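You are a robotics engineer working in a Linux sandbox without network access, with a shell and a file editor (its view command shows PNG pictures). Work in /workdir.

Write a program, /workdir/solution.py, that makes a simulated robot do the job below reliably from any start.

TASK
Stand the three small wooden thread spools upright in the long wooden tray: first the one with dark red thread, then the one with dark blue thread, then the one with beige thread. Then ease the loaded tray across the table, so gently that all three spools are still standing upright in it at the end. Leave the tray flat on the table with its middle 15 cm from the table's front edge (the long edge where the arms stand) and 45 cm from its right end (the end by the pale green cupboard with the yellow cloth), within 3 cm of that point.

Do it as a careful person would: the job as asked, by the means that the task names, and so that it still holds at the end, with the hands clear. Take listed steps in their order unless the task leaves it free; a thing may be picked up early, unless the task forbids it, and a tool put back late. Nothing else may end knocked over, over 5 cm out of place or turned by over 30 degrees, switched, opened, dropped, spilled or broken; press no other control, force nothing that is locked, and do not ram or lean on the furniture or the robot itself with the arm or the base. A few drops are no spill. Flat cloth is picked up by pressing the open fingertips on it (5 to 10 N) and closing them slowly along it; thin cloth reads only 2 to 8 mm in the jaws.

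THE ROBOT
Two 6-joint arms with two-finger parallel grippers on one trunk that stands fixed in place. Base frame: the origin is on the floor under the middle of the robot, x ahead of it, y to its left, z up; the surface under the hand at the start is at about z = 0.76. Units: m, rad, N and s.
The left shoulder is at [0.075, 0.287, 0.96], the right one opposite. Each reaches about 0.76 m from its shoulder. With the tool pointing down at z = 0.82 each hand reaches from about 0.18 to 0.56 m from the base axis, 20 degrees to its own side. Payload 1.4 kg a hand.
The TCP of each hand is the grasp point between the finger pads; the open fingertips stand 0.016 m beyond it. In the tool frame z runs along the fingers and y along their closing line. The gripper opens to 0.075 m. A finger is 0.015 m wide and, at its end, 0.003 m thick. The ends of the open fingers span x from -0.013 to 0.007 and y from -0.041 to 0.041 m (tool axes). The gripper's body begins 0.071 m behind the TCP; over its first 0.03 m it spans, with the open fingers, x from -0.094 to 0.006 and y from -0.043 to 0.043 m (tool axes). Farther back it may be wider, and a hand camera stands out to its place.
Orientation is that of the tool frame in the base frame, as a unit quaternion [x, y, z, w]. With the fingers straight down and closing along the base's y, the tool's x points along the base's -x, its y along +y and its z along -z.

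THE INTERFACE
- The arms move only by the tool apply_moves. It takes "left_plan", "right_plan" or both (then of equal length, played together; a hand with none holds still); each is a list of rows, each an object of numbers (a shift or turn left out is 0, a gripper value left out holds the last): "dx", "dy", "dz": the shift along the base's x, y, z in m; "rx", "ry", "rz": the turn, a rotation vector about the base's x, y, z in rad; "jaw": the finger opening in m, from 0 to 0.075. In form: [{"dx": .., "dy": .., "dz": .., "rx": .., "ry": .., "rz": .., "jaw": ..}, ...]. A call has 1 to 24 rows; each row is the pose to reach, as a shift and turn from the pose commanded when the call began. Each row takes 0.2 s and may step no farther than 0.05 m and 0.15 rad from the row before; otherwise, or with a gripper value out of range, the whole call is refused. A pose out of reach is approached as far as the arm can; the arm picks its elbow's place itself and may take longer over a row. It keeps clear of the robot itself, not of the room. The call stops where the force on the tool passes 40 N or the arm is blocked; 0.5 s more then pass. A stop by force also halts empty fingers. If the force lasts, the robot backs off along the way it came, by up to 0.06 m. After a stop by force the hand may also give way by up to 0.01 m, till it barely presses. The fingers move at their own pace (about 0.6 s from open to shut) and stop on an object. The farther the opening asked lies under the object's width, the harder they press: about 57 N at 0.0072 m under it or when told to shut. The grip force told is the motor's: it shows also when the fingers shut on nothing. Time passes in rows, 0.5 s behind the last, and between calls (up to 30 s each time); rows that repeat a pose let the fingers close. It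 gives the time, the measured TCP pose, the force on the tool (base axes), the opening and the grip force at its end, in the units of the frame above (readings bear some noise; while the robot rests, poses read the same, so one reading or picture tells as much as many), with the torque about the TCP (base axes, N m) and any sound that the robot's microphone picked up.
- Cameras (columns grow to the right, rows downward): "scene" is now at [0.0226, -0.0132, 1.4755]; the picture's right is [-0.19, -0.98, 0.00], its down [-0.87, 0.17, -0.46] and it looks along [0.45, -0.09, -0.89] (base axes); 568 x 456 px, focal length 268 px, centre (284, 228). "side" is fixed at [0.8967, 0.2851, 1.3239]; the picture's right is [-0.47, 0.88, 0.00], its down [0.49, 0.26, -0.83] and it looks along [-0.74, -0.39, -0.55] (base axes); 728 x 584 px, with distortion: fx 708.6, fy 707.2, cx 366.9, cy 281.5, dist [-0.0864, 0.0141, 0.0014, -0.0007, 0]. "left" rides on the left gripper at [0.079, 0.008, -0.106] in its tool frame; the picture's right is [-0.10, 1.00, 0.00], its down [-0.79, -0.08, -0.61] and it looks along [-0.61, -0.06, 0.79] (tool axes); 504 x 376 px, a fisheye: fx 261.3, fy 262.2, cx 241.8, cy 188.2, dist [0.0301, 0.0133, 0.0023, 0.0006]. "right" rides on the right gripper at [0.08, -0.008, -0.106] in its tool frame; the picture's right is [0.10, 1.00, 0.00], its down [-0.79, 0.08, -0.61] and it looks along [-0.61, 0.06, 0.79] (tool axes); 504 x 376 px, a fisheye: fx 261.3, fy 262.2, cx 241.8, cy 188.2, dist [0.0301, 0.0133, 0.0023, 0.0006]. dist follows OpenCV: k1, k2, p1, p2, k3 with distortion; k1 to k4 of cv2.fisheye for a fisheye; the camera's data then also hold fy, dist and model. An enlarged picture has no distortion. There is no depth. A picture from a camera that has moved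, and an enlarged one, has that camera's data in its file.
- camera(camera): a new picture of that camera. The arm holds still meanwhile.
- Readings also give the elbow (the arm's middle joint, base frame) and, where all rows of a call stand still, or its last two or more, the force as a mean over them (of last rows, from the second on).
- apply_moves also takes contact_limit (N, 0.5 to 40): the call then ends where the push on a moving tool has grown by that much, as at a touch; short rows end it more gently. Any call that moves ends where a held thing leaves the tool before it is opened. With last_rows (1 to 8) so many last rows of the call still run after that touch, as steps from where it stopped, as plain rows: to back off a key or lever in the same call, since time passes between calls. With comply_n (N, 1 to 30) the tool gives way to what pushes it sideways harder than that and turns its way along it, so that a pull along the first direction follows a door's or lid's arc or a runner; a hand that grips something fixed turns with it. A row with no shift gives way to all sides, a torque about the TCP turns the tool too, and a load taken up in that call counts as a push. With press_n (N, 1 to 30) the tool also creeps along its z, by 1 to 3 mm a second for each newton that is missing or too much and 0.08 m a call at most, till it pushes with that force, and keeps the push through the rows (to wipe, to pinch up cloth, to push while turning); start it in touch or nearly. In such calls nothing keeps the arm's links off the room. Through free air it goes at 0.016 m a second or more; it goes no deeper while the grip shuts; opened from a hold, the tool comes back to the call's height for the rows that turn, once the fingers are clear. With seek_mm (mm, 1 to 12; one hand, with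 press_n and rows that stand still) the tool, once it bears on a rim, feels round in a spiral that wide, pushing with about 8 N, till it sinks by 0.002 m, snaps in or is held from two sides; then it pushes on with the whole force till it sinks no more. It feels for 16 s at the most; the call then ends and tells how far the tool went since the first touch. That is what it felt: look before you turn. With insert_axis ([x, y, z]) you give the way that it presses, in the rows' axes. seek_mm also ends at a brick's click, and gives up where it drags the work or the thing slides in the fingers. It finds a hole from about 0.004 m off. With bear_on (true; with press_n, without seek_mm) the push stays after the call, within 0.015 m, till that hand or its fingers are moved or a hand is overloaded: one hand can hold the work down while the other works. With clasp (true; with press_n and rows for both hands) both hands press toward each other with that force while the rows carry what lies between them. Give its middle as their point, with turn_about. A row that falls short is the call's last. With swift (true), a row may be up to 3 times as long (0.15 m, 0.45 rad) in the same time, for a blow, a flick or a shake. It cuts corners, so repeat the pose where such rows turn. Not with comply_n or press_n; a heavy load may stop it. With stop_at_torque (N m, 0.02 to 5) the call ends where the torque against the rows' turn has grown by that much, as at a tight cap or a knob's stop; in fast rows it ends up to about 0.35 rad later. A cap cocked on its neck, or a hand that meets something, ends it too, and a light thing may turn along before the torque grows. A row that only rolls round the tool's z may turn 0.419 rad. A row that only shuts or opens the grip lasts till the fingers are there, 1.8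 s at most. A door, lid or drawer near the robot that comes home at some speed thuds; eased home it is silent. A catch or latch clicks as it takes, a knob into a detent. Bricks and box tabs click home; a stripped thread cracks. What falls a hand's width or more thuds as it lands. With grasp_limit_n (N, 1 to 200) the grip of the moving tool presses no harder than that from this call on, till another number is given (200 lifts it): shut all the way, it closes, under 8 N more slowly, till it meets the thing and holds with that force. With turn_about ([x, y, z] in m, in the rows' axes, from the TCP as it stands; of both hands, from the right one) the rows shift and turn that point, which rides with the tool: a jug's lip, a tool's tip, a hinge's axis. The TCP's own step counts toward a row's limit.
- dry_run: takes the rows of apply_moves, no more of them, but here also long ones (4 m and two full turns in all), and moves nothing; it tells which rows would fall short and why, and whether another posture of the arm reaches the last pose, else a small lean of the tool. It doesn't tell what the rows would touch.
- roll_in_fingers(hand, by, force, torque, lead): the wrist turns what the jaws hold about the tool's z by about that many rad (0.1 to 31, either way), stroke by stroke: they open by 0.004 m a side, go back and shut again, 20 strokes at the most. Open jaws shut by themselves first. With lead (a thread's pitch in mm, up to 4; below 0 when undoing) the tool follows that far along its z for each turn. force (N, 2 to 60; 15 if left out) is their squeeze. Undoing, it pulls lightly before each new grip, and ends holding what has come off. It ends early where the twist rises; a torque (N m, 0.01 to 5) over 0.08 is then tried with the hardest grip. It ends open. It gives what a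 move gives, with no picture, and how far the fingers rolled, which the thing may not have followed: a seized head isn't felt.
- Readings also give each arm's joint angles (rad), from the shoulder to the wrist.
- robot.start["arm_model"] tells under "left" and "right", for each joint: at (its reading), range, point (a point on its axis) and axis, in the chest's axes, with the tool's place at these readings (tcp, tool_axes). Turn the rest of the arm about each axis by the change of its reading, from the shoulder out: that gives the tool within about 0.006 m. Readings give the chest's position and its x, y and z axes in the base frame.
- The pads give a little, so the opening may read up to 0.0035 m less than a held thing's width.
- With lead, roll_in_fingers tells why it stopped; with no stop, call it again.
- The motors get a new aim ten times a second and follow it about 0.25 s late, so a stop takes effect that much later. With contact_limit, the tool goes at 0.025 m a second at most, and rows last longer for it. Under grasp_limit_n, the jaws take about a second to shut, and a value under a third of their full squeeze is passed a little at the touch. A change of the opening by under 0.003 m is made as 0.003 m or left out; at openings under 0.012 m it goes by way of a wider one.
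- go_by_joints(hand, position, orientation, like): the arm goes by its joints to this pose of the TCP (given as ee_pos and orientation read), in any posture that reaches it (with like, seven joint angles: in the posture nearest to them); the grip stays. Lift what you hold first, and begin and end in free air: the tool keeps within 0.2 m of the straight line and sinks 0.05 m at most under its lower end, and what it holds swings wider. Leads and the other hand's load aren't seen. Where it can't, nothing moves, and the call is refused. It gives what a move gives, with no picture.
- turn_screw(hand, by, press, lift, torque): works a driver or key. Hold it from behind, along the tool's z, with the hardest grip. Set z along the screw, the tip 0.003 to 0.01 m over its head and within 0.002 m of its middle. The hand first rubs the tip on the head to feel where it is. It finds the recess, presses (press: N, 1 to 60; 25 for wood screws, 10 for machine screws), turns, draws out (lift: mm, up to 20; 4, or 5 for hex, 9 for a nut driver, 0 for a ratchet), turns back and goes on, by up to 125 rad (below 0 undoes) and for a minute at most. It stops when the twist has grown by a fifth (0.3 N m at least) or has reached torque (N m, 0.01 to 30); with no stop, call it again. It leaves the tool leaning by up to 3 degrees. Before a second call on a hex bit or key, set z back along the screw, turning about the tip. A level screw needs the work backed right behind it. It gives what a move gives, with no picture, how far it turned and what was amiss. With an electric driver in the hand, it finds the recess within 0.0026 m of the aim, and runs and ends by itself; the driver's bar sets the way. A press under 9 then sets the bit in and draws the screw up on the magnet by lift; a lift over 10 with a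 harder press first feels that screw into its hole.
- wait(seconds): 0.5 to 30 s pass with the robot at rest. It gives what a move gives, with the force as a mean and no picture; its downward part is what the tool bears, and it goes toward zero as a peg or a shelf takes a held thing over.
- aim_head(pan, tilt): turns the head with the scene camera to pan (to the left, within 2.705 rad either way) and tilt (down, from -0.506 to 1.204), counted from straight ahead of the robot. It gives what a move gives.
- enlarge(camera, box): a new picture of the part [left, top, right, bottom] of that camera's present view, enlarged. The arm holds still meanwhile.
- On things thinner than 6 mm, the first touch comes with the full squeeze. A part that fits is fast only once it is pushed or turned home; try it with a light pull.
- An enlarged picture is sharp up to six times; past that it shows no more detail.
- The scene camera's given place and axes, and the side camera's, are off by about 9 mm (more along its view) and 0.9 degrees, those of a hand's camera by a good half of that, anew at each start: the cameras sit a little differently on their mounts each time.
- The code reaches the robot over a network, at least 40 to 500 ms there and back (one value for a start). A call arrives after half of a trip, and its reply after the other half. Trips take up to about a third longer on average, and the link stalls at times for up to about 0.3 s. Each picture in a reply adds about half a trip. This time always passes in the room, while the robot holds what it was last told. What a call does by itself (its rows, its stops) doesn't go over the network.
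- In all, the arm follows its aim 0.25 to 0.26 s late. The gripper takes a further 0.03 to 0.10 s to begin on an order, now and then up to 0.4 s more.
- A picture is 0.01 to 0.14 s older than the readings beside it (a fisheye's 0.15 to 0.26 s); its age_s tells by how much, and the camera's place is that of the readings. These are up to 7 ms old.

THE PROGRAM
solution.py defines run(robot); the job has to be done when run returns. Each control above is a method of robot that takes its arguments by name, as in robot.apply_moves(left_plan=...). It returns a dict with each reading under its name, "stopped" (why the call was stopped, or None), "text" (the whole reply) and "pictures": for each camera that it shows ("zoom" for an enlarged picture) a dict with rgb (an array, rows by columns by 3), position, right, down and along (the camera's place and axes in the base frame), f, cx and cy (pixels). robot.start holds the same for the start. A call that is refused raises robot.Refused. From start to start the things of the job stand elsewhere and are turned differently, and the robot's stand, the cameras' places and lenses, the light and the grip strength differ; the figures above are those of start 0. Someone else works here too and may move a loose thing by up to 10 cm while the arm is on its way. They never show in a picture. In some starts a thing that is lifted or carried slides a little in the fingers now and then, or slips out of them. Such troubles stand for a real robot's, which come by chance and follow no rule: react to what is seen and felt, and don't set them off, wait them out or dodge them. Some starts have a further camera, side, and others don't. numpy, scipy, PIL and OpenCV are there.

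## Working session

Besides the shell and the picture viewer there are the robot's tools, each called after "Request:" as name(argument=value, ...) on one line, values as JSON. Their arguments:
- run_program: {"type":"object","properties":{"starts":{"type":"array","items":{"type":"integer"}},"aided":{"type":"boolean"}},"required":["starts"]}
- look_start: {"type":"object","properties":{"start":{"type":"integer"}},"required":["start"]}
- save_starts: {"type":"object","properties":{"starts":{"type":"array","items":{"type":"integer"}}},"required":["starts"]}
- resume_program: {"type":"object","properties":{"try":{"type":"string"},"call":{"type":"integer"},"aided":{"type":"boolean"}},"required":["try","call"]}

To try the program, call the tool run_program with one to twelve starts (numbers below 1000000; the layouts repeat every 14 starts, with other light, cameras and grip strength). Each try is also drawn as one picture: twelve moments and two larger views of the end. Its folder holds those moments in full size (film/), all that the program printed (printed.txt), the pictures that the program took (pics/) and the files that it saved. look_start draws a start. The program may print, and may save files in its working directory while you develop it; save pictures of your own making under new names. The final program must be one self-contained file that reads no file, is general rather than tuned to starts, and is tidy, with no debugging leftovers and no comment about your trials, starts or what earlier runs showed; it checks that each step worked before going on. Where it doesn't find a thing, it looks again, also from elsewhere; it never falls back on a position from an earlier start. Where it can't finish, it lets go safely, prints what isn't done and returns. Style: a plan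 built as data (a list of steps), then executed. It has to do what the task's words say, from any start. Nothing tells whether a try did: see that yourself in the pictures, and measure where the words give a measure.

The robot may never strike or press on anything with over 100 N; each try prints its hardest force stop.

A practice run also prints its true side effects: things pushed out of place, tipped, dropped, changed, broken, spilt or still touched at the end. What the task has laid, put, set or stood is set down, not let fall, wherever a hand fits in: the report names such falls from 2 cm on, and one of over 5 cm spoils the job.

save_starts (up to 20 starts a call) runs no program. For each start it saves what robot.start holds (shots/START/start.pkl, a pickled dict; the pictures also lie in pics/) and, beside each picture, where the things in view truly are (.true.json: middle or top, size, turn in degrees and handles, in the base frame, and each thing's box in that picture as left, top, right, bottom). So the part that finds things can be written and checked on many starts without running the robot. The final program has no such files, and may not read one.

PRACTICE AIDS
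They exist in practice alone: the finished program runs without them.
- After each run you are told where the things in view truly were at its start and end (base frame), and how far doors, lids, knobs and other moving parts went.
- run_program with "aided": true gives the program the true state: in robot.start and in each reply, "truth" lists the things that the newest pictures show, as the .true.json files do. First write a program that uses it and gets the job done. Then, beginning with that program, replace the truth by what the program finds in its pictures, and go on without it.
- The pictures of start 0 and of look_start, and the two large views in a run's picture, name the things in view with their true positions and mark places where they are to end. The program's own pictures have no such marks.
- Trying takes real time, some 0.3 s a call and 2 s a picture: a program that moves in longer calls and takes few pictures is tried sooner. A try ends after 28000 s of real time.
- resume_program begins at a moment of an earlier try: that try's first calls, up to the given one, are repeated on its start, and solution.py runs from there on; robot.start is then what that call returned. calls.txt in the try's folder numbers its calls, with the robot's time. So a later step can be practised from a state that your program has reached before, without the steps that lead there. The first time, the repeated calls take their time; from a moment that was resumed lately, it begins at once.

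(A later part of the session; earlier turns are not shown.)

View /tmp/m_right.png

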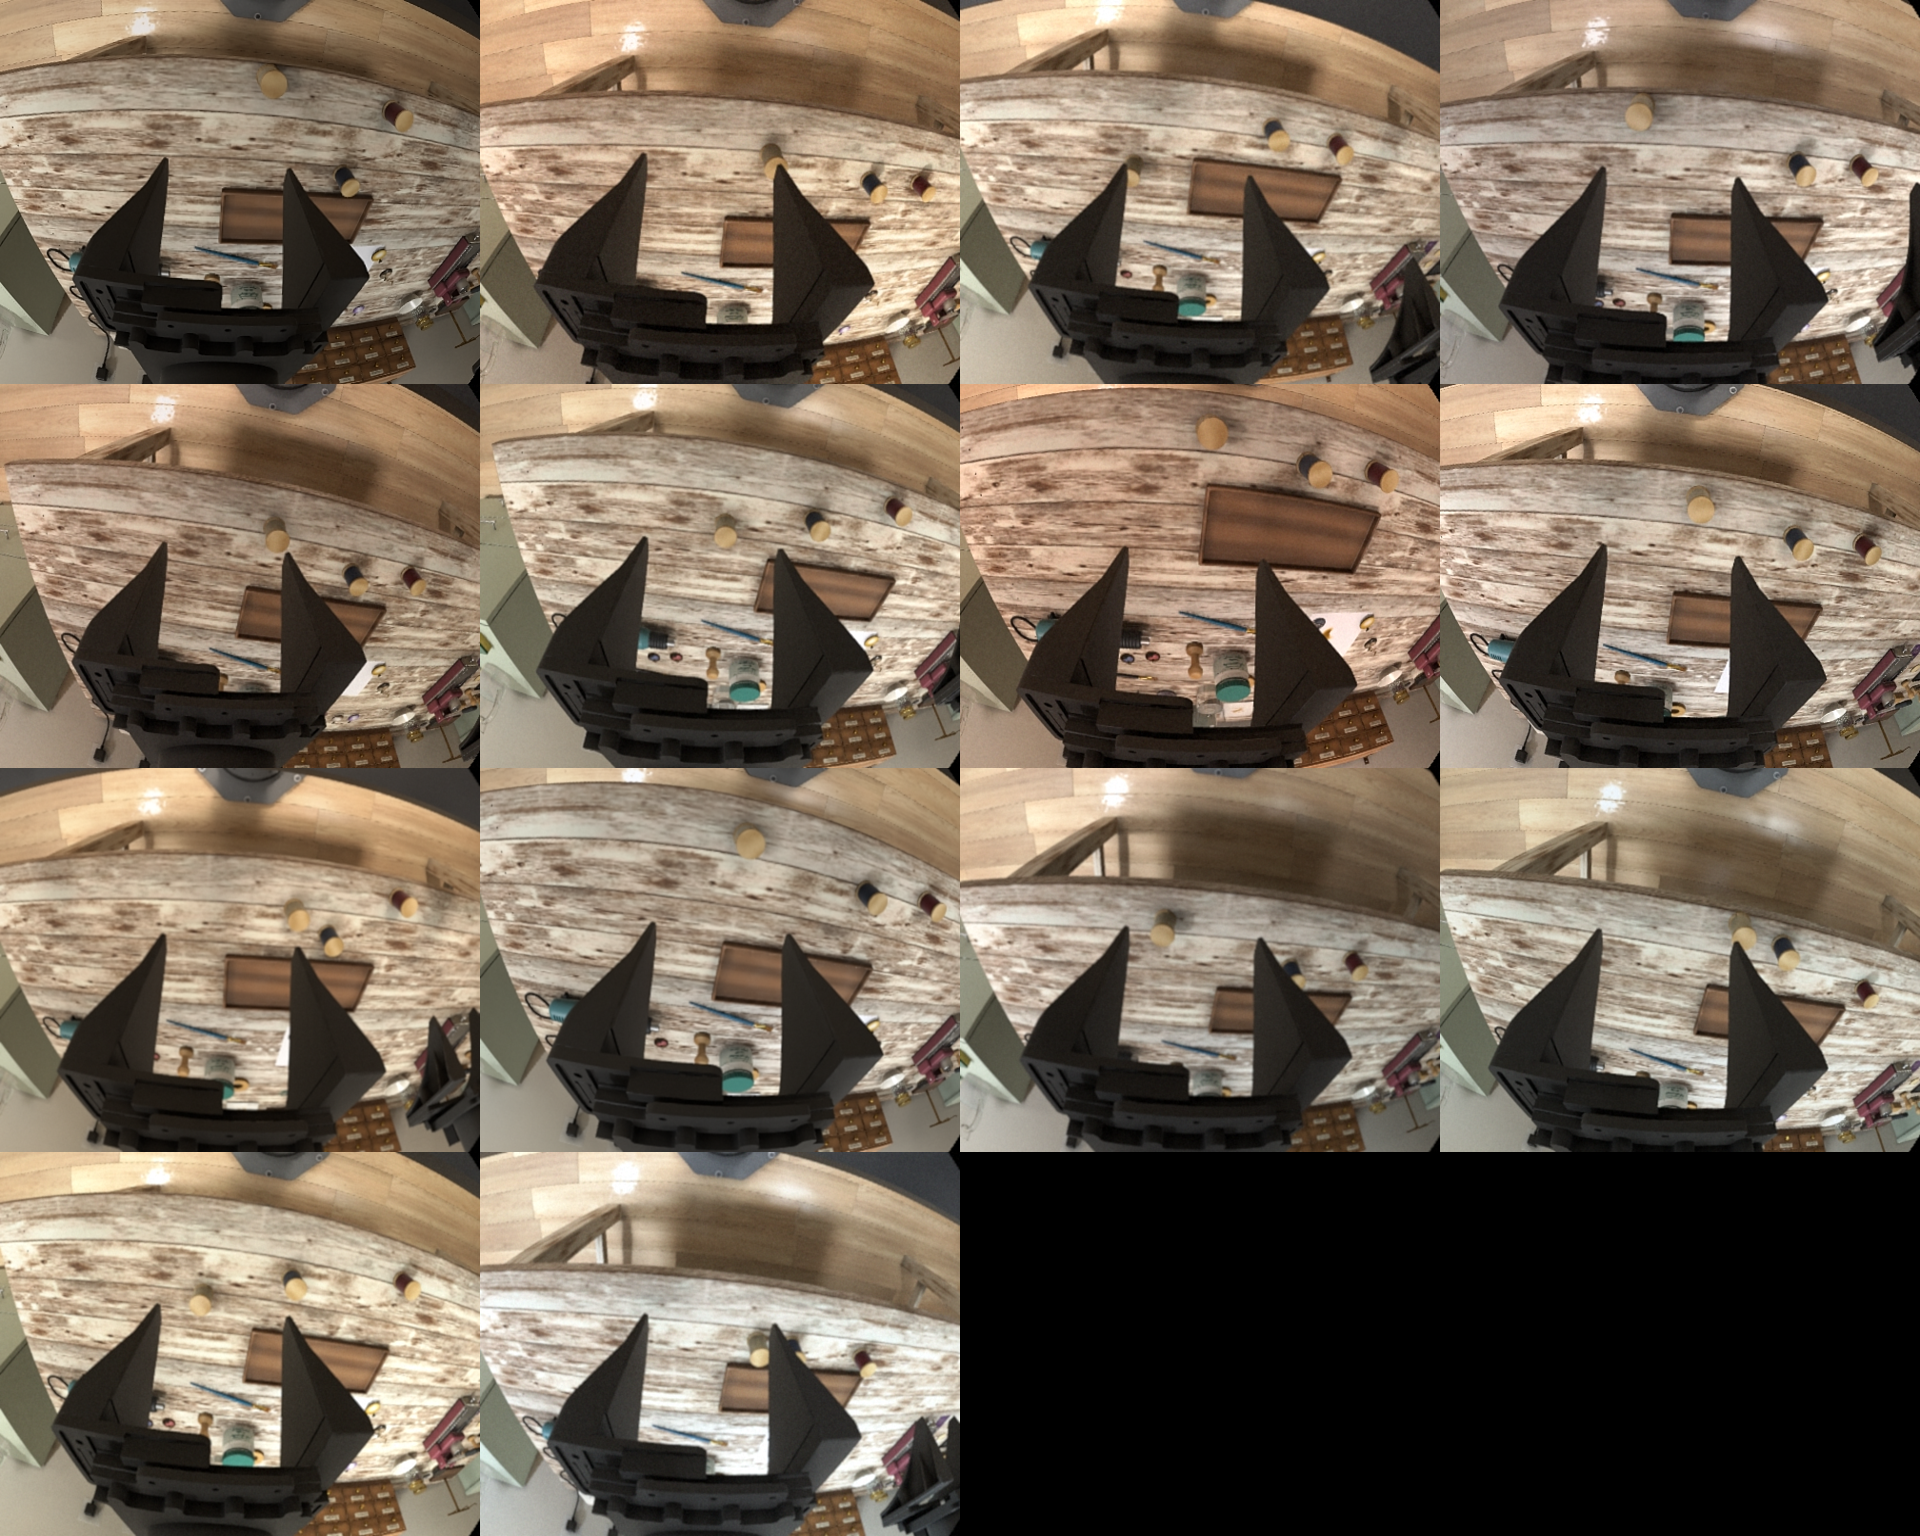

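```bash
cd /workdir; cat > solution.py <<'E'
import numpy as np, pickle, time
from scipy.spatial.transform import Rotation as Rot
LOG=[]
def run(robot):
    st={'r':robot.start}
    def keep(tag,r):
        LOG.append((tag,r)); st['r']=r if 'left_ee_pos' in r else st['r']
        print(tag, {k:v for k,v in r.items() if k in('time','stopped','left_ee_pos','right_ee_pos','left_orientation','right_orientation','right_contact_force','right_grip_width')}, list(r.get('pictures',{})))
        return r
    def ori(yaw,lean):
        return Rot.from_euler('z',yaw)*Rot.from_euler('y',-lean)*Rot.from_quat([0,1,0,0])
    def go(tg,jaw=None,step=0.04):
        plans={}; n=1; d={}
        for h,(p,R) in tg.items():
            r=st['r']; dp=np.array(p)-r[h+'_ee_pos']; dr=(R*Rot.from_quat(r[h+'_orientation']).inv()).as_rotvec()
            d[h]=(dp,dr); n=max(n,int(np.ceil(np.linalg.norm(dp)/step)),int(np.ceil(np.linalg.norm(dr)/0.12)))
        for h,(dp,dr) in d.items():
            plans[h+'_plan']=[dict(zip(['dx','dy','dz','rx','ry','rz'],map(float,np.r_[dp,dr]*(i+1)/n)),**({} if jaw is None else {'jaw':jaw})) for i in range(n)]
        print('go',{h:np.round(t[0],4) for h,t in tg.items()})
        return keep('move',robot.apply_moves(**plans))
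    keep('start',robot.start)
    T=robot.start['truth']; print(T)
    sp=sorted([t['centre'] for t in T if 'spool' in t['name']],key=lambda c:c[1]) if isinstance(T,list) else None
    r=go({'left':([0.22,0.52,1.0],ori(0.6,0)),'right':([0.22,-0.52,1.0],ori(-0.6,0))})
    print(r['text'])
    r=keep('head',robot.aim_head(pan=0.0,tilt=1.05))
    r=keep('scene',robot.camera(camera='scene')); print(r['text'])
    r=keep('zoom',robot.enlarge(camera='scene',box=[184,160,384,320])); print(r['text']); print({k:(v if k!='rgb' else v.shape) for k,v in r['pictures']['zoom'].items()})
    r=keep('zoom',robot.enlarge(camera='scene',box=[220,220,320,300])); print({k:(v if k!='rgb' else v.shape) for k,v in r['pictures']['zoom'].items()})
    c=np.array(sp[0]); yaw=np.arctan2(c[1]+0.3,c[0]-0.06)
    go({'right':(c+[0,0,0.15],ori(yaw,0.3))})
    keep('cam',robot.camera(camera='right'))
    for dz in (0.09,0.05):
        go({'right':(c+[0,0,dz],ori(yaw,0.3))})
        go({'right':(c+[0,0,dz],ori(yaw,0.3))})
        keep('cam',robot.camera(camera='right'))
    r=keep('zoom',robot.enlarge(camera='right',box=[130,90,370,270])); print(r['text']); print({k:(v if k!='rgb' else v.shape) for k,v in r['pictures']['zoom'].items()})
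    go({'right':(c+[0,0,0.05],ori(yaw,0.3))},jaw=0.0)
    keep('cam',robot.camera(camera='right'))
    print(robot.dry_run(right_plan=[{'dx':0.2},{'dx':0.3},{'dx':0.4}])['text'])
    pickle.dump(LOG,open('log.pkl','wb'))
E
```

```text
(no output)
```

Request:
run_program(starts=[0], aided=true)

```text
start 0: the program ran to its end; ended at 15 s after 17 calls; force stops 0; side effects: none; picture: runs/002_start0/film.png
truly, at the start (base frame, m): wooden thread spool middle [0.302, 0.116, 0.78], turned 17.0 degrees; work tray top [0.504, 0.009, 0.764], turned -90.0 degrees; wooden thread spool middle [0.412, 0.065, 0.78], turned -11.0 degrees; wooden thread spool middle [0.286, -0.077, 0.78], turned -73.0 degrees; wooden work tray middle [0.504, 0.009, 0.767], turned -90.0 degrees; craft table front strip top [0.4, 0.25, 0.76], turned -90.0 degrees; flat glue brush middle [0.608, -0.085, 0.764], turned 73.0 degrees; felt-faced presser middle [0.68, -0.135, 0.792], turned -90.0 degrees; craft heat tool middle [0.63, -0.331, 0.786], turned -90.0 degrees; navy backing disc middle [0.612, 0.109, 0.761], turned -90.0 degrees; lid middle [0.725, -0.055, 0.83], turned -90.0 degrees
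truly, at the end (base frame, m): wooden thread spool middle [0.302, 0.116, 0.78], turned 17.0 degrees; work tray top [0.504, 0.009, 0.764], turned -90.0 degrees; wooden thread spool middle [0.412, 0.065, 0.78], turned -11.0 degrees; wooden thread spool middle [0.286, -0.077, 0.78], turned -73.0 degrees; wooden work tray middle [0.504, 0.009, 0.767], turned -90.0 degrees; craft table front strip top [0.4, 0.25, 0.76], turned -90.0 degrees; flat glue brush middle [0.608, -0.085, 0.764], turned 73.0 degrees; navy backing disc middle [0.612, 0.109, 0.761], turned -90.0 degrees; felt-faced presser middle [0.68, -0.135, 0.792], turned -90.0 degrees; craft heat tool middle [0.63, -0.331, 0.786], turned -90.0 degrees; lid middle [0.725, -0.055, 0.83], turned -90.0 degrees; decoupage glue jar middle [0.725, -0.055, 0.796], turned -90.0 degrees; ink-stained scrap paper middle [0.653, 0.165, 0.76], its own corners [[0.58, 0.248, 0.76], [0.579, 0.082, 0.763], [0.725, 0.082, 0.76], [0.726, 0.248, 0.763]], 100% lying open
truly, parts that move: heat tool switch slides from 0 (shut) to 10 (open) mm: 0 at the start, 0 to 0 on the way, 0 at the end
ht_ee_pos': [0.2842, -0.0811, 0.9316], 'right_orientation': [-0.375, 0.915, 0.06, 0.135], 'right_contact_force': [-3.0, -2.6, -1.7], 'right_grip_width': 0.075} []
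cam {'stopped': None} ['right']
go {'right': array([ 0.286, -0.077,  0.87 ])}
move {'stopped': None, 'time': 9.7, 'left_ee_pos': [0.2177, 0.5189, 0.9994], 'left_orientation': [-0.298, 0.954, 0.003, -0.001], 'right_ee_pos': [0.291, -0.0736, 0.8745], 'right_orientation': [-0.375, 0.914, 0.058, 0.142], 'right_contact_force': [1.1, 0.4, 2.9], 'right_grip_width': 0.075} []
go {'right': array([ 0.286, -0.077,  0.87 ])}
move {'stopped': None, 'time': 10.6, 'left_ee_pos': [0.2177, 0.5189, 0.9995], 'left_orientation': [-0.298, 0.954, 0.003, -0.001], 'right_ee_pos': [0.284, -0.0795, 0.8653], 'right_orientation': [-0.377, 0.915, 0.053, 0.134], 'right_contact_force': [-1.9, -5.0, -0.5], 'right_grip_width': 0.075} []
cam {'stopped': None} ['right']
go {'right': array([ 0.286, -0.077,  0.83 ])}
move {'stopped': None, 'time': 11.8, 'left_ee_pos': [0.2177, 0.519, 0.9995], 'left_orientation': [-0.298, 0.954, 0.003, -0.001], 'right_ee_pos': [0.2874, -0.0749, 0.8348], 'right_orientation': [-0.376, 0.914, 0.058, 0.143], 'right_contact_force': [-0.4, -2.4, 1.1], 'right_grip_width': 0.075} []
go {'right': array([ 0.286, -0.077,  0.83 ])}
move {'stopped': None, 'time': 12.7, 'left_ee_pos': [0.2178, 0.519, 0.9995], 'left_orientation': [-0.298, 0.954, 0.003, -0.001], 'right_ee_pos': [0.2863, -0.076, 0.8303], 'right_orientation': [-0.377, 0.914, 0.057, 0.14], 'right_contact_force': [0.4, 0.0, 1.2], 'right_grip_width': 0.075} []
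cam {'stopped': None} ['right']
zoom {'stopped': None} ['zoom']
1.87 times; it has an f, cx and cy of its own
{'position': array([ 0.2158, -0.1569,  0.9088]), 'right': array([-0.7662,  0.6419, -0.0317]), 'down': array([0.3477, 0.4555, 0.8196]), 'along': array([ 0.5404,  0.6169, -0.5722]), 'f': 489.7, 'cx': 232.1, 'cy': 270.3, 'age_s': 0.196, 'rgb': (504, 504, 3)}
go {'right': array([ 0.286, -0.077,  0.83 ])}
move {'stopped': None, 'time': 14.7, 'left_ee_pos': [0.2178, 0.519, 0.9995], 'left_orientation': [-0.298, 0.954, 0.003, -0.001], 'right_ee_pos': [0.2858, -0.0762, 0.8292], 'right_orientation': [-0.374, 0.915, 0.057, 0.138], 'right_contact_force': [-0.5, -0.4, 2.2], 'right_grip_width': 0.0} []
cam {'stopped': None} ['right']
right hand would fall short: row 2, 3 (row 2: the arm can't take that pose from this posture; short by 0.02 m and 0.0 rad; no clear posture reaches the last pose from here)
```

```bash
cd /workdir; ls -R runs/002_start0 | head -60; cut -c1-400 runs/002_start0/printed.txt | head -60; cat runs/002_start0/calls.txt | cut -c1-200
```

```text
runs/002_start0:
calls.txt
film
film.png
log.pkl
pics
printed.txt
solution.py

runs/002_start0/film:
00_0s.png
01_0s.png
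02_4s.png
03_4s.png
04_4s.png
05_10s.png
06_10s.png
07_15s.png
08_15s.png
09_15s.png
10_15s.png
11_15s.png

runs/002_start0/pics:
000_left.json
000_left.png
000_right.json
000_right.png
000_scene.json
000_scene.png
000_side.json
000_side.png
003_scene.json
003_scene.png
004_zoom.json
004_zoom.png
005_zoom.json
005_zoom.png
007_right.json
007_right.png
011_right.json
011_right.png
014_right.json
014_right.png
015_zoom.json
015_zoom.png
018_right.json
018_right.png
start {'stopped': None, 'time': 0.0, 'left_ee_pos': [0.2585, 0.09, 1.0143], 'left_orientation': [0.002, 1.0, 0.001, 0.004], 'right_ee_pos': [0.3061, -0.1305, 0.9567], 'right_orientation': [-0.002, 1.0, 0.003, -0.001], 'right_contact_force': [0.1, 0.3, 0.3], 'right_grip_width': 0.075} ['scene', 'right', 'left', 'side']
[{'name': 'wooden thread spool', 'centre': [0.302, 0.116, 0.78], 'size': [0.031, 0.031, 0.04], 'yaw': 17.0, 'tilt': 0, 'foot_top_z': [0.76, 0.8]}, {'name': 'work tray', 'top': [0.504, 0.009, 0.764], 'size': [0.26, 0.1], 'yaw': -90.0}, {'name': 'wooden thread spool', 'centre': [0.412, 0.065, 0.78], 'size': [0.031, 0.031, 0.04], 'yaw': -11.0, 'tilt': 0, 'foot_top_z': [0.76, 0.8]}, {'name': 'wooden t
go {'left': array([0.22, 0.52, 1.  ]), 'right': array([ 0.22, -0.52,  1.  ])}
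move {'stopped': None, 'time': 2.9, 'left_ee_pos': [0.2169, 0.5182, 0.9994], 'left_orientation': [-0.298, 0.955, 0.003, 0.0], 'right_ee_pos': [0.2193, -0.5185, 0.9984], 'right_orientation': [0.297, 0.955, 0.0, 0.001], 'right_contact_force': [-3.3, 4.6, -3.7], 'right_grip_width': 0.075} []
time: 2.9
left_ee_pos: [0.2169, 0.5182, 0.9994]
left_orientation: [-0.298, 0.955, 0.003, 0.0]
left_contact_force: [-2.7, -3.8, -3.7]
left_torque: [0.05, 0.0, 0.03]
left_grip_width: 0.075
left_grip_force: 0.1
left_joint angles: [-0.897, 0.145, 0.0, 1.593, 1.4, 1.574, -0.293]
left_elbow: [0.096, 0.345, 1.2209]
right_ee_pos: [0.2193, -0.5185, 0.9984]
right_orientation: [0.297, 0.955, 0.0, 0.001]
right_contact_force: [-3.3, 4.6, -3.7]
right_torque: [-0.05, 0.0, -0.06]
right_grip_width: 0.075
right_grip_force: 0.2
right_joint angles: [-0.894, 0.154, 0.0, 1.588, 1.4, 1.571, -0.291]
right_elbow: [0.098, -0.347, 1.2211]
left joints allow a turn about the tool's z of: [1.745, -2.443]
right joints allow a turn about the tool's z of: [2.443, -1.745]
chest position: [0.0, -0.0, 0.9599]
chest axes: [[1.0, 0.0, 0.0], [0.0, 1.0, 0.0], [0.0, 0.0, 1.0]]
head pan, tilt: [-0.188, 1.089]
head {'stopped': None, 'time': 4.2, 'left_ee_pos': [0.2169, 0.5185, 0.9993], 'left_orientation': [-0.298, 0.954, 0.003, 0.001], 'right_ee_pos': [0.2194, -0.5188, 0.9984], 'right_orientation': [0.297, 0.955, -0.001, 0.001], 'right_contact_force': [-2.4, 3.8, -1.7], 'right_grip_width': 0.075} []
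scene {'stopped': None} ['scene']
taken
zoom {'stopped': None} ['zoom']
2.84 times; it has an f, cx and cy of its own
{'position': array([2.6700e-02, 1.0000e-04, 1.4781e+00]), 'right': array([ 0.0017, -1.    ,  0.    ]), 'down': array([-0.8683, -0.0015, -0.4961]), 'along': array([ 0.4961,  0.0009, -0.8683]), 'f': 759.7, 'cx': 284.0, 'cy': 193.9, 'age_s': 0.085, 'rgb': (456, 568, 3)}
zoom {'stopped': None} ['zoom']
{'position': array([2.6700e-02, 1.0000e-04, 1.4781e+00]), 'right': array([ 0.0017, -1.    ,  0.    ]), 'down': array([-0.8683, -0.0015, -0.4961]), 'along': array([ 0.4961,  0.0009, -0.8683]), 'f': 1519.4, 'cx': 363.5, 'cy': 46.2, 'age_s': 0.094, 'rgb': (456, 568, 3)}
go {'right': array([ 0.286, -0.077,  0.93 ])}
move {'stopped': None, 'time': 8.2, 'left_ee_pos': [0.2176, 0.5188, 0.9994], 'left_orientation': [-0.298, 0.954, 0.003, -0.001], 'right_ee_pos': [0.2842, -0.0811, 0.9316], 'right_orientation': [-0.375, 0.915, 0.06, 0.135], 'right_contact_force': [-3.0, -2.6, -1.7], 'right_grip_width': 0.075} []
cam {'stopped': None} ['right']
go {'right': array([ 0.286, -0.077,  0.87 ])}
move {'stopped': None, 'time': 9.7, 'left_ee_pos': [0.2177, 0.5189, 0.9994], 'left_orientation': [-0.298, 0.954, 0.003, -0.001], 'right_ee_pos': [0.291, -0.0736, 0.8745], 'right_orientation': [-0.375, 0.914, 0.058, 0.142], 'right_contact_force': [1.1, 0.4, 2.9], 'right_grip_width': 0.075} []
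go {'right': array([ 0.286, -0.077,  0.87 ])}
move {'stopped': None, 'time': 10.6, 'left_ee_pos': [0.2177, 0.5189, 0.9995], 'left_orientation': [-0.298, 0.954, 0.003, -0.001], 'right_ee_pos': [0.284, -0.0795, 0.8653], 'right_orientation': [-0.377, 0.915, 0.053, 0.134], 'right_contact_force': [-1.9, -5.0, -0.5], 'right_grip_width': 0.075} []
cam {'stopped': None} ['right']
go {'right': array([ 0.286, -0.077,  0.83 ])}
move {'stopped': None, 'time': 11.8, 'left_ee_pos': [0.2177, 0.519, 0.9995], 'left_orientation': [-0.298, 0.954, 0.003, -0.001], 'right_ee_pos': [0.2874, -0.0749, 0.8348], 'right_orientation': [-0.376, 0.914, 0.058, 0.143], 'right_contact_force': [-0.4, -2.4, 1.1], 'right_grip_width': 0.075} []
go {'right': array([ 0.286, -0.077,  0.83 ])}
move {'stopped': None, 'time': 12.7, 'left_ee_pos': [0.2178, 0.519, 0.9995], 'left_orientation': [-0.298, 0.954, 0.003, -0.001], 'right_ee_pos': [0.2863, -0.076, 0.8303], 'right_orientation': [-0.377, 0.914, 0.057, 0.14], 'right_contact_force': [0.4, 0.0, 1.2], 'right_grip_width': 0.075} []
cam {'stopped': None} ['right']
zoom {'stopped': None} ['zoom']
1.87 times; it has an f, cx and cy of its own
{'position': array([ 0.2158, -0.1569,  0.9088]), 'right': array([-0.7662,  0.6419, -0.0317]), 'down': array([0.3477, 0.4555, 0.8196]), 'along': array([ 0.5404,  0.6169, -0.5722]), 'f': 489.7, 'cx': 232.1, 'cy': 270.3, 'age_s': 0.196, 'rgb': (504, 504, 3)}
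go {'right': array([ 0.286, -0.077,  0.83 ])}
move {'stopped': None, 'time': 14.7, 'left_ee_pos': [0.2178, 0.519, 0.9995], 'left_orientation': [-0.298, 0.954, 0.003, -0.001], 'right_ee_pos': [0.2858, -0.0762, 0.8292], 'right_orientation': [-0.374, 0.915, 0.057, 0.138], 'right_contact_force': [-0.5, -0.4, 2.2], 'right_grip_width': 0.0} []
cam {'stopped': None} ['right']
right hand would fall short: row 2, 3 (row 2: the arm can't take that pose from this posture; short by 0.02 m and 0.0 rad; no clear posture reaches the last pose from here)
1 2.9 s apply_moves
2 4.2 s aim_head
3 4.4 s camera
4 4.7 s enlarge
5 5.0 s enlarge
6 8.2 s apply_moves
7 8.4 s camera
8 9.7 s apply_moves
9 10.6 s apply_moves
10 10.8 s camera
11 11.8 s apply_moves
12 12.7 s apply_moves
13 12.9 s camera
14 13.2 s enlarge
15 14.7 s apply_moves
16 14.8 s camera
17 15.1 s dry_run
```

View /workdir/runs/002_start0/film.png

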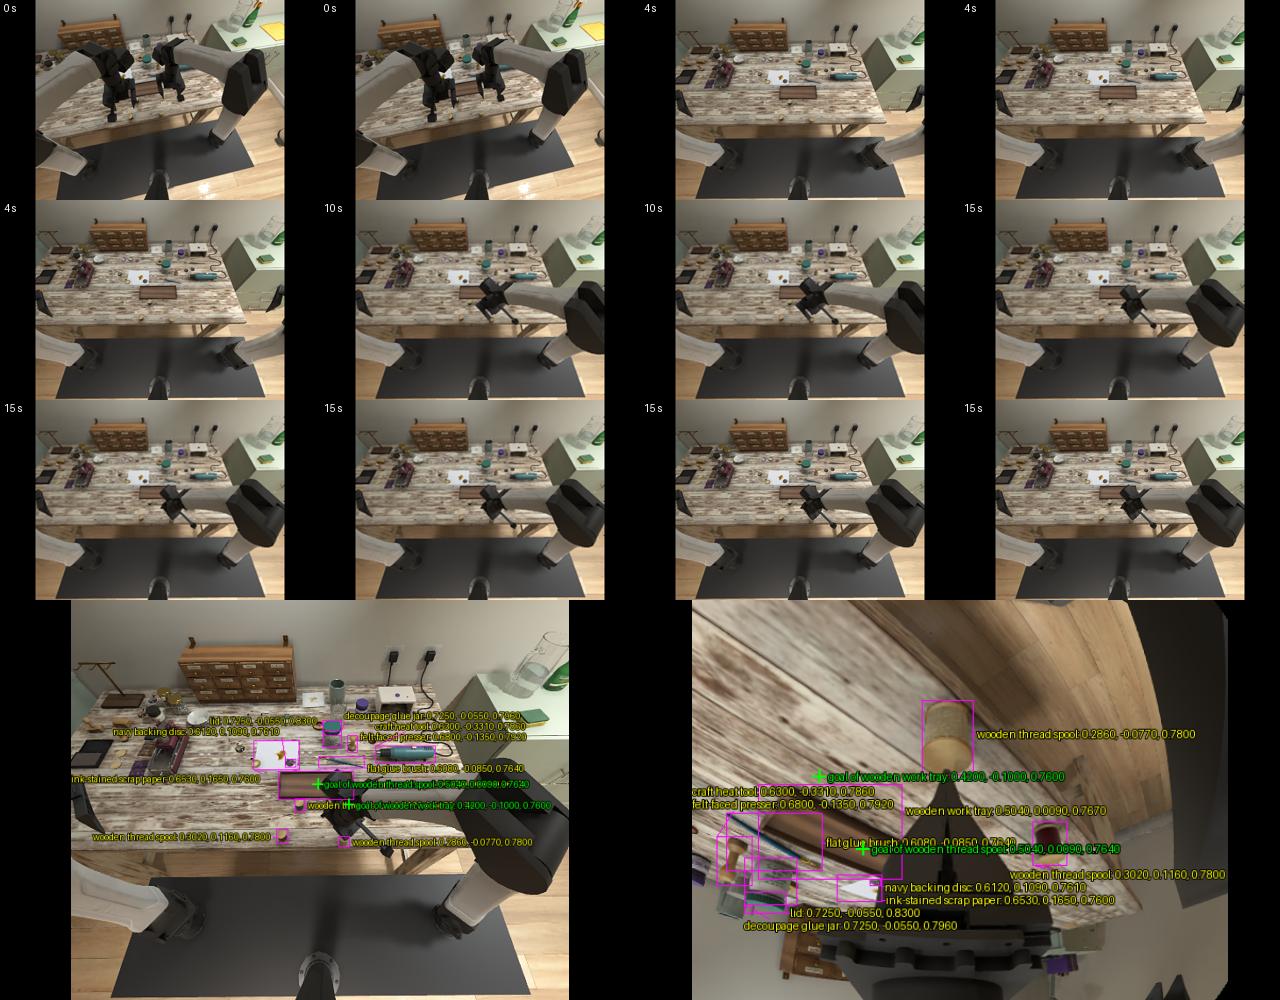

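```bash
cd /workdir; cat > mont.py <<'E'
import sys
from PIL import Image, ImageDraw
def mont(files,out,cols=3,size=None,labels=True):
    ims=[Image.open(f).convert('RGB') if isinstance(f,str) else Image.fromarray(f) for f in files]
    if size: ims=[im.resize((int(im.width*size),int(im.height*size)),Image.LANCZOS) for im in ims]
    w=max(i.width for i in ims); h=max(i.height for i in ims)
    W=Image.new('RGB',(w*min(cols,len(ims)),h*((len(ims)+cols-1)//cols)))
    for i,im in enumerate(ims):
        W.paste(im,(w*(i%cols),h*(i//cols)))
        if labels and isinstance(files[i],str): ImageDraw.Draw(W).text((w*(i%cols)+3,h*(i//cols)+3),files[i].split('/')[-1],fill=(255,255,0))
    W.save(out)
if __name__=='__main__':
    mont(sys.argv[4:],sys.argv[1],int(sys.argv[2]),float(sys.argv[3]))
E
cd runs/002_start0/pics; python3 /workdir/mont.py /tmp/a.png 3 1 003_scene.png 004_zoom.png 005_zoom.png 007_right.png 011_right.png 014_right.png 015_zoom.png 018_right.png
```

```text
(no output)
```

View /tmp/a.png

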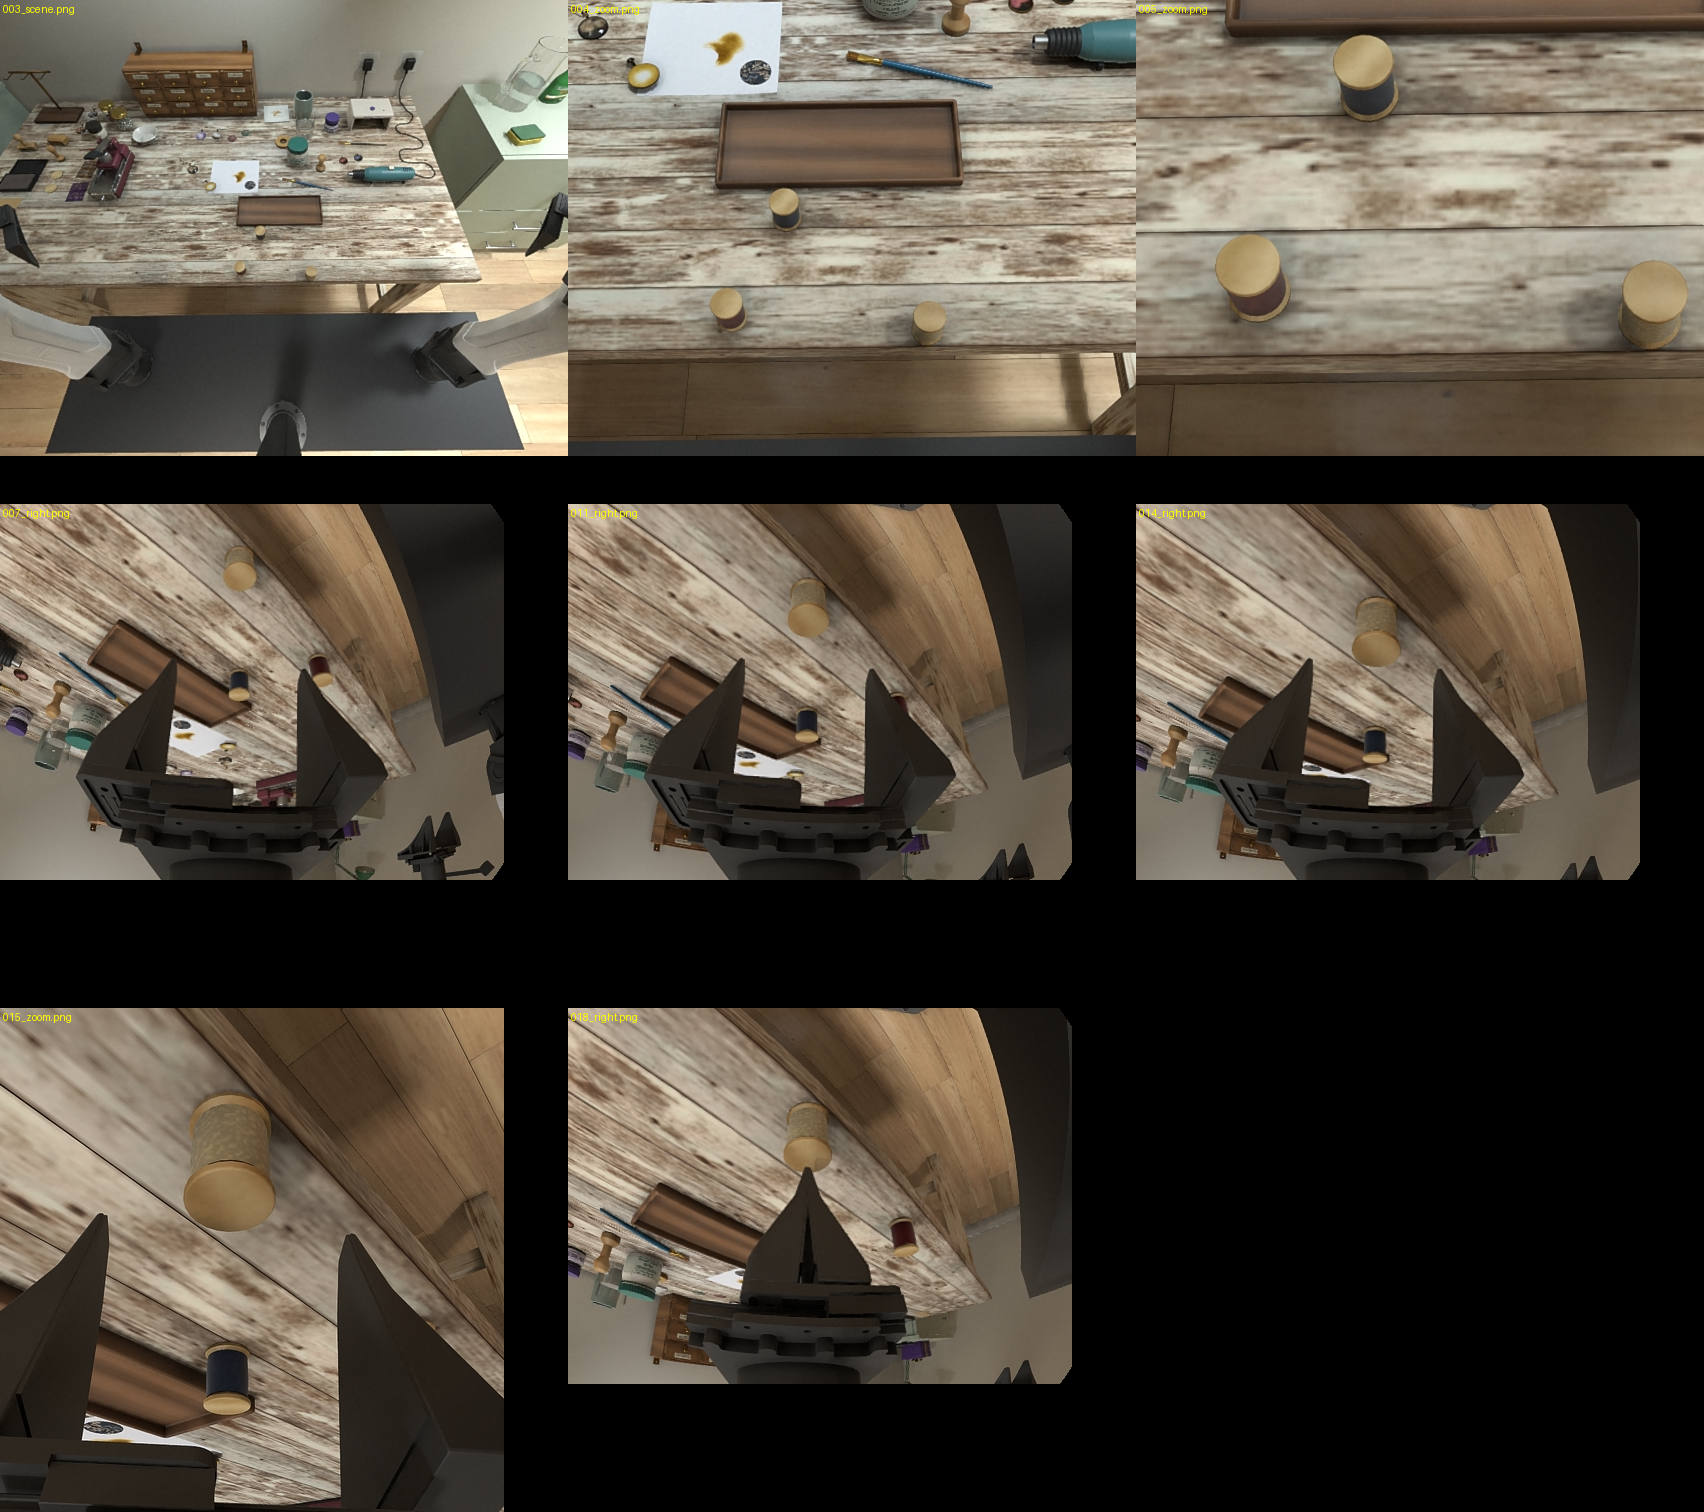

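```bash
cd /workdir; cat > kin.py <<'E'
import numpy as np
from scipy.spatial.transform import Rotation as Rot
def tool_rotation(yaw,lean):
    return Rot.from_euler('z',yaw)*Rot.from_euler('y',-lean)*Rot.from_quat([0,1,0,0])
class Chain:
    def __init__(s,m,chest):
        keep=[i for i,(lo,hi) in enumerate(m['range']) if hi>lo]
        s.at=np.array(m['at'])[keep]; s.range=np.array(m['range'])[keep]
        s.point=np.array(m['point'])[keep]+chest; s.axis=np.array(m['axis'])[keep]; s.axis/=np.linalg.norm(s.axis,axis=1)[:,None]
        s.tcp=np.array(m['tcp'])+chest; s.tool=Rot.from_matrix(np.array(m['tool_axes']).T).as_matrix()
    def fk(s,q):
        n=len(q); R=np.tile(np.eye(3),(n,1,1)); t=np.zeros((n,3)); A=[];P=[]
        for j in range(6):
            A.append(R@s.axis[j]); P.append(R@s.point[j]+t)
            R=R@Rot.from_rotvec(np.outer(q[:,j]-s.at[j],s.axis[j])).as_matrix()
            t=P[-1]-R@s.point[j]
        return R@s.tcp+t,R@s.tool,np.stack(A,1),np.stack(P,1)
    def ik(s,p,R):
        q=np.tile(s.at,(len(p),1))
        for _ in range(30):
            x,M,A,P=s.fk(q)
            e=np.c_[p-x,0.2*Rot.from_matrix(R@M.transpose(0,2,1)).as_rotvec()]
            J=np.concatenate([np.cross(A,x[:,None]-P),0.2*A],2)
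            dq=np.linalg.solve(J@J.transpose(0,2,1)+1e-4*np.eye(6),J@e[...,None])[...,0]
            q=np.clip(q+dq/np.maximum(1,np.abs(dq).max(1,keepdims=True)/0.3),*s.range.T)
        return q,np.linalg.norm(e,axis=1)
if __name__=='__main__':
    import pickle
    L=pickle.load(open('runs/002_start0/log.pkl','rb'))
    s=L[0][1]; c=Chain(s['arm_model']['right'],np.array(s['chest position']))
    for tag,r in L:
        if tag=='move':
            q=np.delete(r['right_joint angles'],2); x,M,_,_=c.fk(q[None]); print(np.round(x[0]-r['right_ee_pos'],4), np.round((Rot.from_matrix(M[0])*Rot.from_quat(r['right_orientation']).inv()).as_rotvec(),3))
    for z in (0.785,0.87):
      for lean in (0,10,20,30,40):
        rr=np.arange(0.15,0.7,0.005); az=0.6
        p=np.c_[0.06+rr*np.cos(az),-0.3+rr*np.sin(az),rr*0+z]
        R=np.tile(tool_rotation(az,np.radians(lean)).as_matrix(),(len(p),1,1))
        q,e=c.ik(p,R); ok=e<1e-3
        print(z,lean,rr[ok].min().round(3),rr[ok].max().round(3),q[ok][-1].round(2),q[ok][-5].round(2),q[ok][0].round(2))
E
python3 kin.py
cat > solution.py <<'E'
import numpy as np, pickle, time
from scipy.spatial.transform import Rotation as Rot
LOG=[]
def run(robot):
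    st={'r':robot.start}
    def keep(tag,r):
        if 'left_ee_pos' in r: st['r']=r
        LOG.append((tag,r,{k:v for k,v in st['r'].items() if k!='pictures'}))
        return r
    def ori(yaw,lean):
        return Rot.from_euler('z',yaw)*Rot.from_euler('y',-lean)*Rot.from_quat([0,1,0,0])
    def go(tg,jaw=None,step=0.04):
        plans={}; n=1; d={}
        for h,(p,R) in tg.items():
            r=st['r']; dp=np.array(p)-r[h+'_ee_pos']; dr=(R*Rot.from_quat(r[h+'_orientation']).inv()).as_rotvec()
            d[h]=(dp,dr); n=max(n,int(np.ceil(np.linalg.norm(dp)/step)),int(np.ceil(np.linalg.norm(dr)/0.12)))
        for h,(dp,dr) in d.items():
            plans[h+'_plan']=[dict(zip(['dx','dy','dz','rx','ry','rz'],map(float,np.r_[dp,dr]*(i+1)/n)),**({} if jaw is None else {'jaw':jaw})) for i in range(n)]
        return keep('move',robot.apply_moves(**plans))
    go({'left':([0.2,0.52,1.0],ori(0.6,0))})
    side=robot.start['pictures']['side']
    P=np.array([0.42,0.0,0.86])
    az=np.arctan2(*(P-side['position'])[1::-1])+np.pi
    for yaw,jaw in ((az,0.075),(az,0.03),(az+np.pi/2,0.075)):
        yaw=(yaw+np.pi)%(2*np.pi)-np.pi
        go({'right':(P,ori(yaw,0))},jaw); go({'right':(P,ori(yaw,0))})
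        v=P+[0,0,0.05]-side['position']; u=side['cx']+side['f']*(v@side['right'])/(v@side['along']); w=side['cy']+side['f']*(v@side['down'])/(v@side['along'])
        keep('zoom',robot.enlarge(camera='side',box=[int(u-160),int(w-128),int(u+160),int(w+128)]))
    pickle.dump(LOG,open('log.pkl','wb'))
E
```

```text
[-0.0001  0.0001 -0.0005] [ 0.001  0.002 -0.   ]
[-0.0002  0.0004 -0.    ] [ 0.    -0.     0.001]
[-0.0004  0.0001 -0.0003] [ 0.    -0.001  0.001]
[-0.0004 -0.0002 -0.0006] [-0.001  0.001 -0.   ]
[0.0001 0.0003 0.0001] [ 0.    -0.001  0.001]
[ 0.      0.0003 -0.0002] [-0.    -0.001 -0.001]
[ 0.0001  0.0004 -0.    ] [-0.001 -0.002  0.   ]
0.785 0 0.15 0.485 [ 0.6   1.34  0.46  1.35  1.57 -0.  ] [ 0.6   1.15  0.84  1.16  1.57 -0.  ] [0.6  0.07 2.65 0.43 1.57 0.  ]
0.785 10 0.15 0.53 [ 0.6   1.43  0.26  1.28  1.57 -0.  ] [ 0.6   1.16  0.8   1.01  1.57 -0.  ] [ 0.6  -0.12  2.8   0.29  1.57  0.  ]
0.785 20 0.15 0.57 [ 0.6   1.34  0.45  1.    1.57 -0.  ] [ 0.6   1.15  0.83  0.81  1.57 -0.  ] [ 0.6  -0.32  2.95  0.16  1.57  0.  ]
0.785 30 0.17 0.615 [ 0.6   1.43  0.31  0.88  1.57 -0.  ] [ 0.6   1.19  0.8   0.63  1.57 -0.  ] [ 0.6  -0.38  3.04 -0.05  1.57  0.  ]
0.785 40 0.22 0.655 [ 0.6   1.45  0.34  0.66  1.57 -0.  ] [ 0.6   1.22  0.81  0.42  1.57 -0.  ] [ 0.6  -0.14  3.04 -0.46  1.57  0.  ]
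0.87 0 0.15 0.465 [ 0.6   1.14  0.51  1.49  1.57 -0.  ] [ 0.6   0.96  0.85  1.33  1.57 -0.  ] [ 0.6  -0.21  2.46  0.89  1.57  0.  ]
0.87 10 0.15 0.51 [ 0.6   1.21  0.36  1.4   1.57 -0.  ] [ 0.6   0.98  0.8   1.19  1.57 -0.  ] [ 0.6  -0.41  2.58  0.8   1.57  0.  ]
0.87 20 0.15 0.555 [ 0.6   1.27  0.24  1.28  1.57 -0.  ] [ 0.6   1.    0.78  1.01  1.57 -0.  ] [ 0.6  -0.63  2.69  0.73  1.57  0.  ]
0.87 30 0.15 0.6 [ 0.6   1.3   0.24  1.08  1.57 -0.  ] [ 0.6   1.03  0.77  0.82  1.57 -0.  ] [ 0.6  -0.88  2.8   0.69  1.57  0.  ]
0.87 40 0.15 0.64 [ 0.6   1.24  0.42  0.78  1.57 -0.  ] [ 0.6   1.04  0.82  0.59  1.57 -0.  ] [ 0.6  -1.16  2.9   0.7   1.57  0.  ]
```

Request:
run_program(starts=[0], aided=true)

```text
start 0: the program ran to its end; ended at 14 s after 10 calls; force stops 0; side effects: none; picture: runs/003_start0/film.png
truly, at the start (base frame, m): wooden thread spool middle [0.302, 0.116, 0.78], turned 17.0 degrees; work tray top [0.504, 0.009, 0.764], turned -90.0 degrees; wooden thread spool middle [0.412, 0.065, 0.78], turned -11.0 degrees; wooden thread spool middle [0.286, -0.077, 0.78], turned -73.0 degrees; wooden work tray middle [0.504, 0.009, 0.767], turned -90.0 degrees; craft table front strip top [0.4, 0.25, 0.76], turned -90.0 degrees; flat glue brush middle [0.608, -0.085, 0.764], turned 73.0 degrees; felt-faced presser middle [0.68, -0.135, 0.792], turned -90.0 degrees; craft heat tool middle [0.63, -0.331, 0.786], turned -90.0 degrees; navy backing disc middle [0.612, 0.109, 0.761], turned -90.0 degrees; lid middle [0.725, -0.055, 0.83], turned -90.0 degrees
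truly, at the end (base frame, m): wooden thread spool middle [0.302, 0.116, 0.78], turned 17.0 degrees; work tray top [0.504, 0.009, 0.764], turned -90.0 degrees; wooden thread spool middle [0.412, 0.065, 0.78], turned -11.0 degrees; wooden thread spool middle [0.286, -0.077, 0.78], turned -73.0 degrees; wooden work tray middle [0.504, 0.009, 0.767], turned -90.0 degrees; craft table front strip top [0.4, 0.25, 0.76], turned -90.0 degrees; flat glue brush middle [0.608, -0.085, 0.764], turned 73.0 degrees; navy backing disc middle [0.612, 0.109, 0.761], turned -90.0 degrees; felt-faced presser middle [0.68, -0.135, 0.792], turned -90.0 degrees; ink-stained scrap paper middle [0.653, 0.165, 0.76], its own corners [[0.58, 0.248, 0.76], [0.579, 0.082, 0.763], [0.725, 0.082, 0.76], [0.726, 0.248, 0.763]], 100% lying open; lid middle [0.725, -0.055, 0.83], turned -90.0 degrees; decoupage glue jar middle [0.725, -0.055, 0.796], turned -90.0 degrees; ochre-inked charm middle [0.611, 0.247, 0.764], turned -52.0 degrees; rose pendant middle [0.719, -0.22, 0.761], turned -82.0 degrees; cork ring middle [0.81, -0.005, 0.766], turned -90.0 degrees; craft heat tool middle [0.63, -0.331, 0.786], turned -90.0 degrees
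```

```bash
cd /workdir/runs/003_start0/pics; python3 /workdir/mont.py /tmp/a.png 3 0.85 *zoom.png; cat *zoom.json
```

```text
{"position": [0.8967, 0.2851, 1.3239], "right": [-0.4707, 0.8823, 0.0], "down": [0.4878, 0.2602, -0.8333], "along": [-0.7352, -0.3922, -0.5529], "f": 1590.7, "cx": 427.4, "cy": 203.0, "age_s": 0.103}{"position": [0.8967, 0.2851, 1.3239], "right": [-0.4707, 0.8823, 0.0], "down": [0.4878, 0.2602, -0.8333], "along": [-0.7352, -0.3922, -0.5529], "f": 1590.7, "cx": 427.4, "cy": 203.0, "age_s": 0.093}{"position": [0.8967, 0.2851, 1.3239], "right": [-0.4707, 0.8823, 0.0], "down": [0.4878, 0.2602, -0.8333], "along": [-0.7352, -0.3922, -0.5529], "f": 1590.7, "cx": 427.4, "cy": 203.0, "age_s": 0.09}
```

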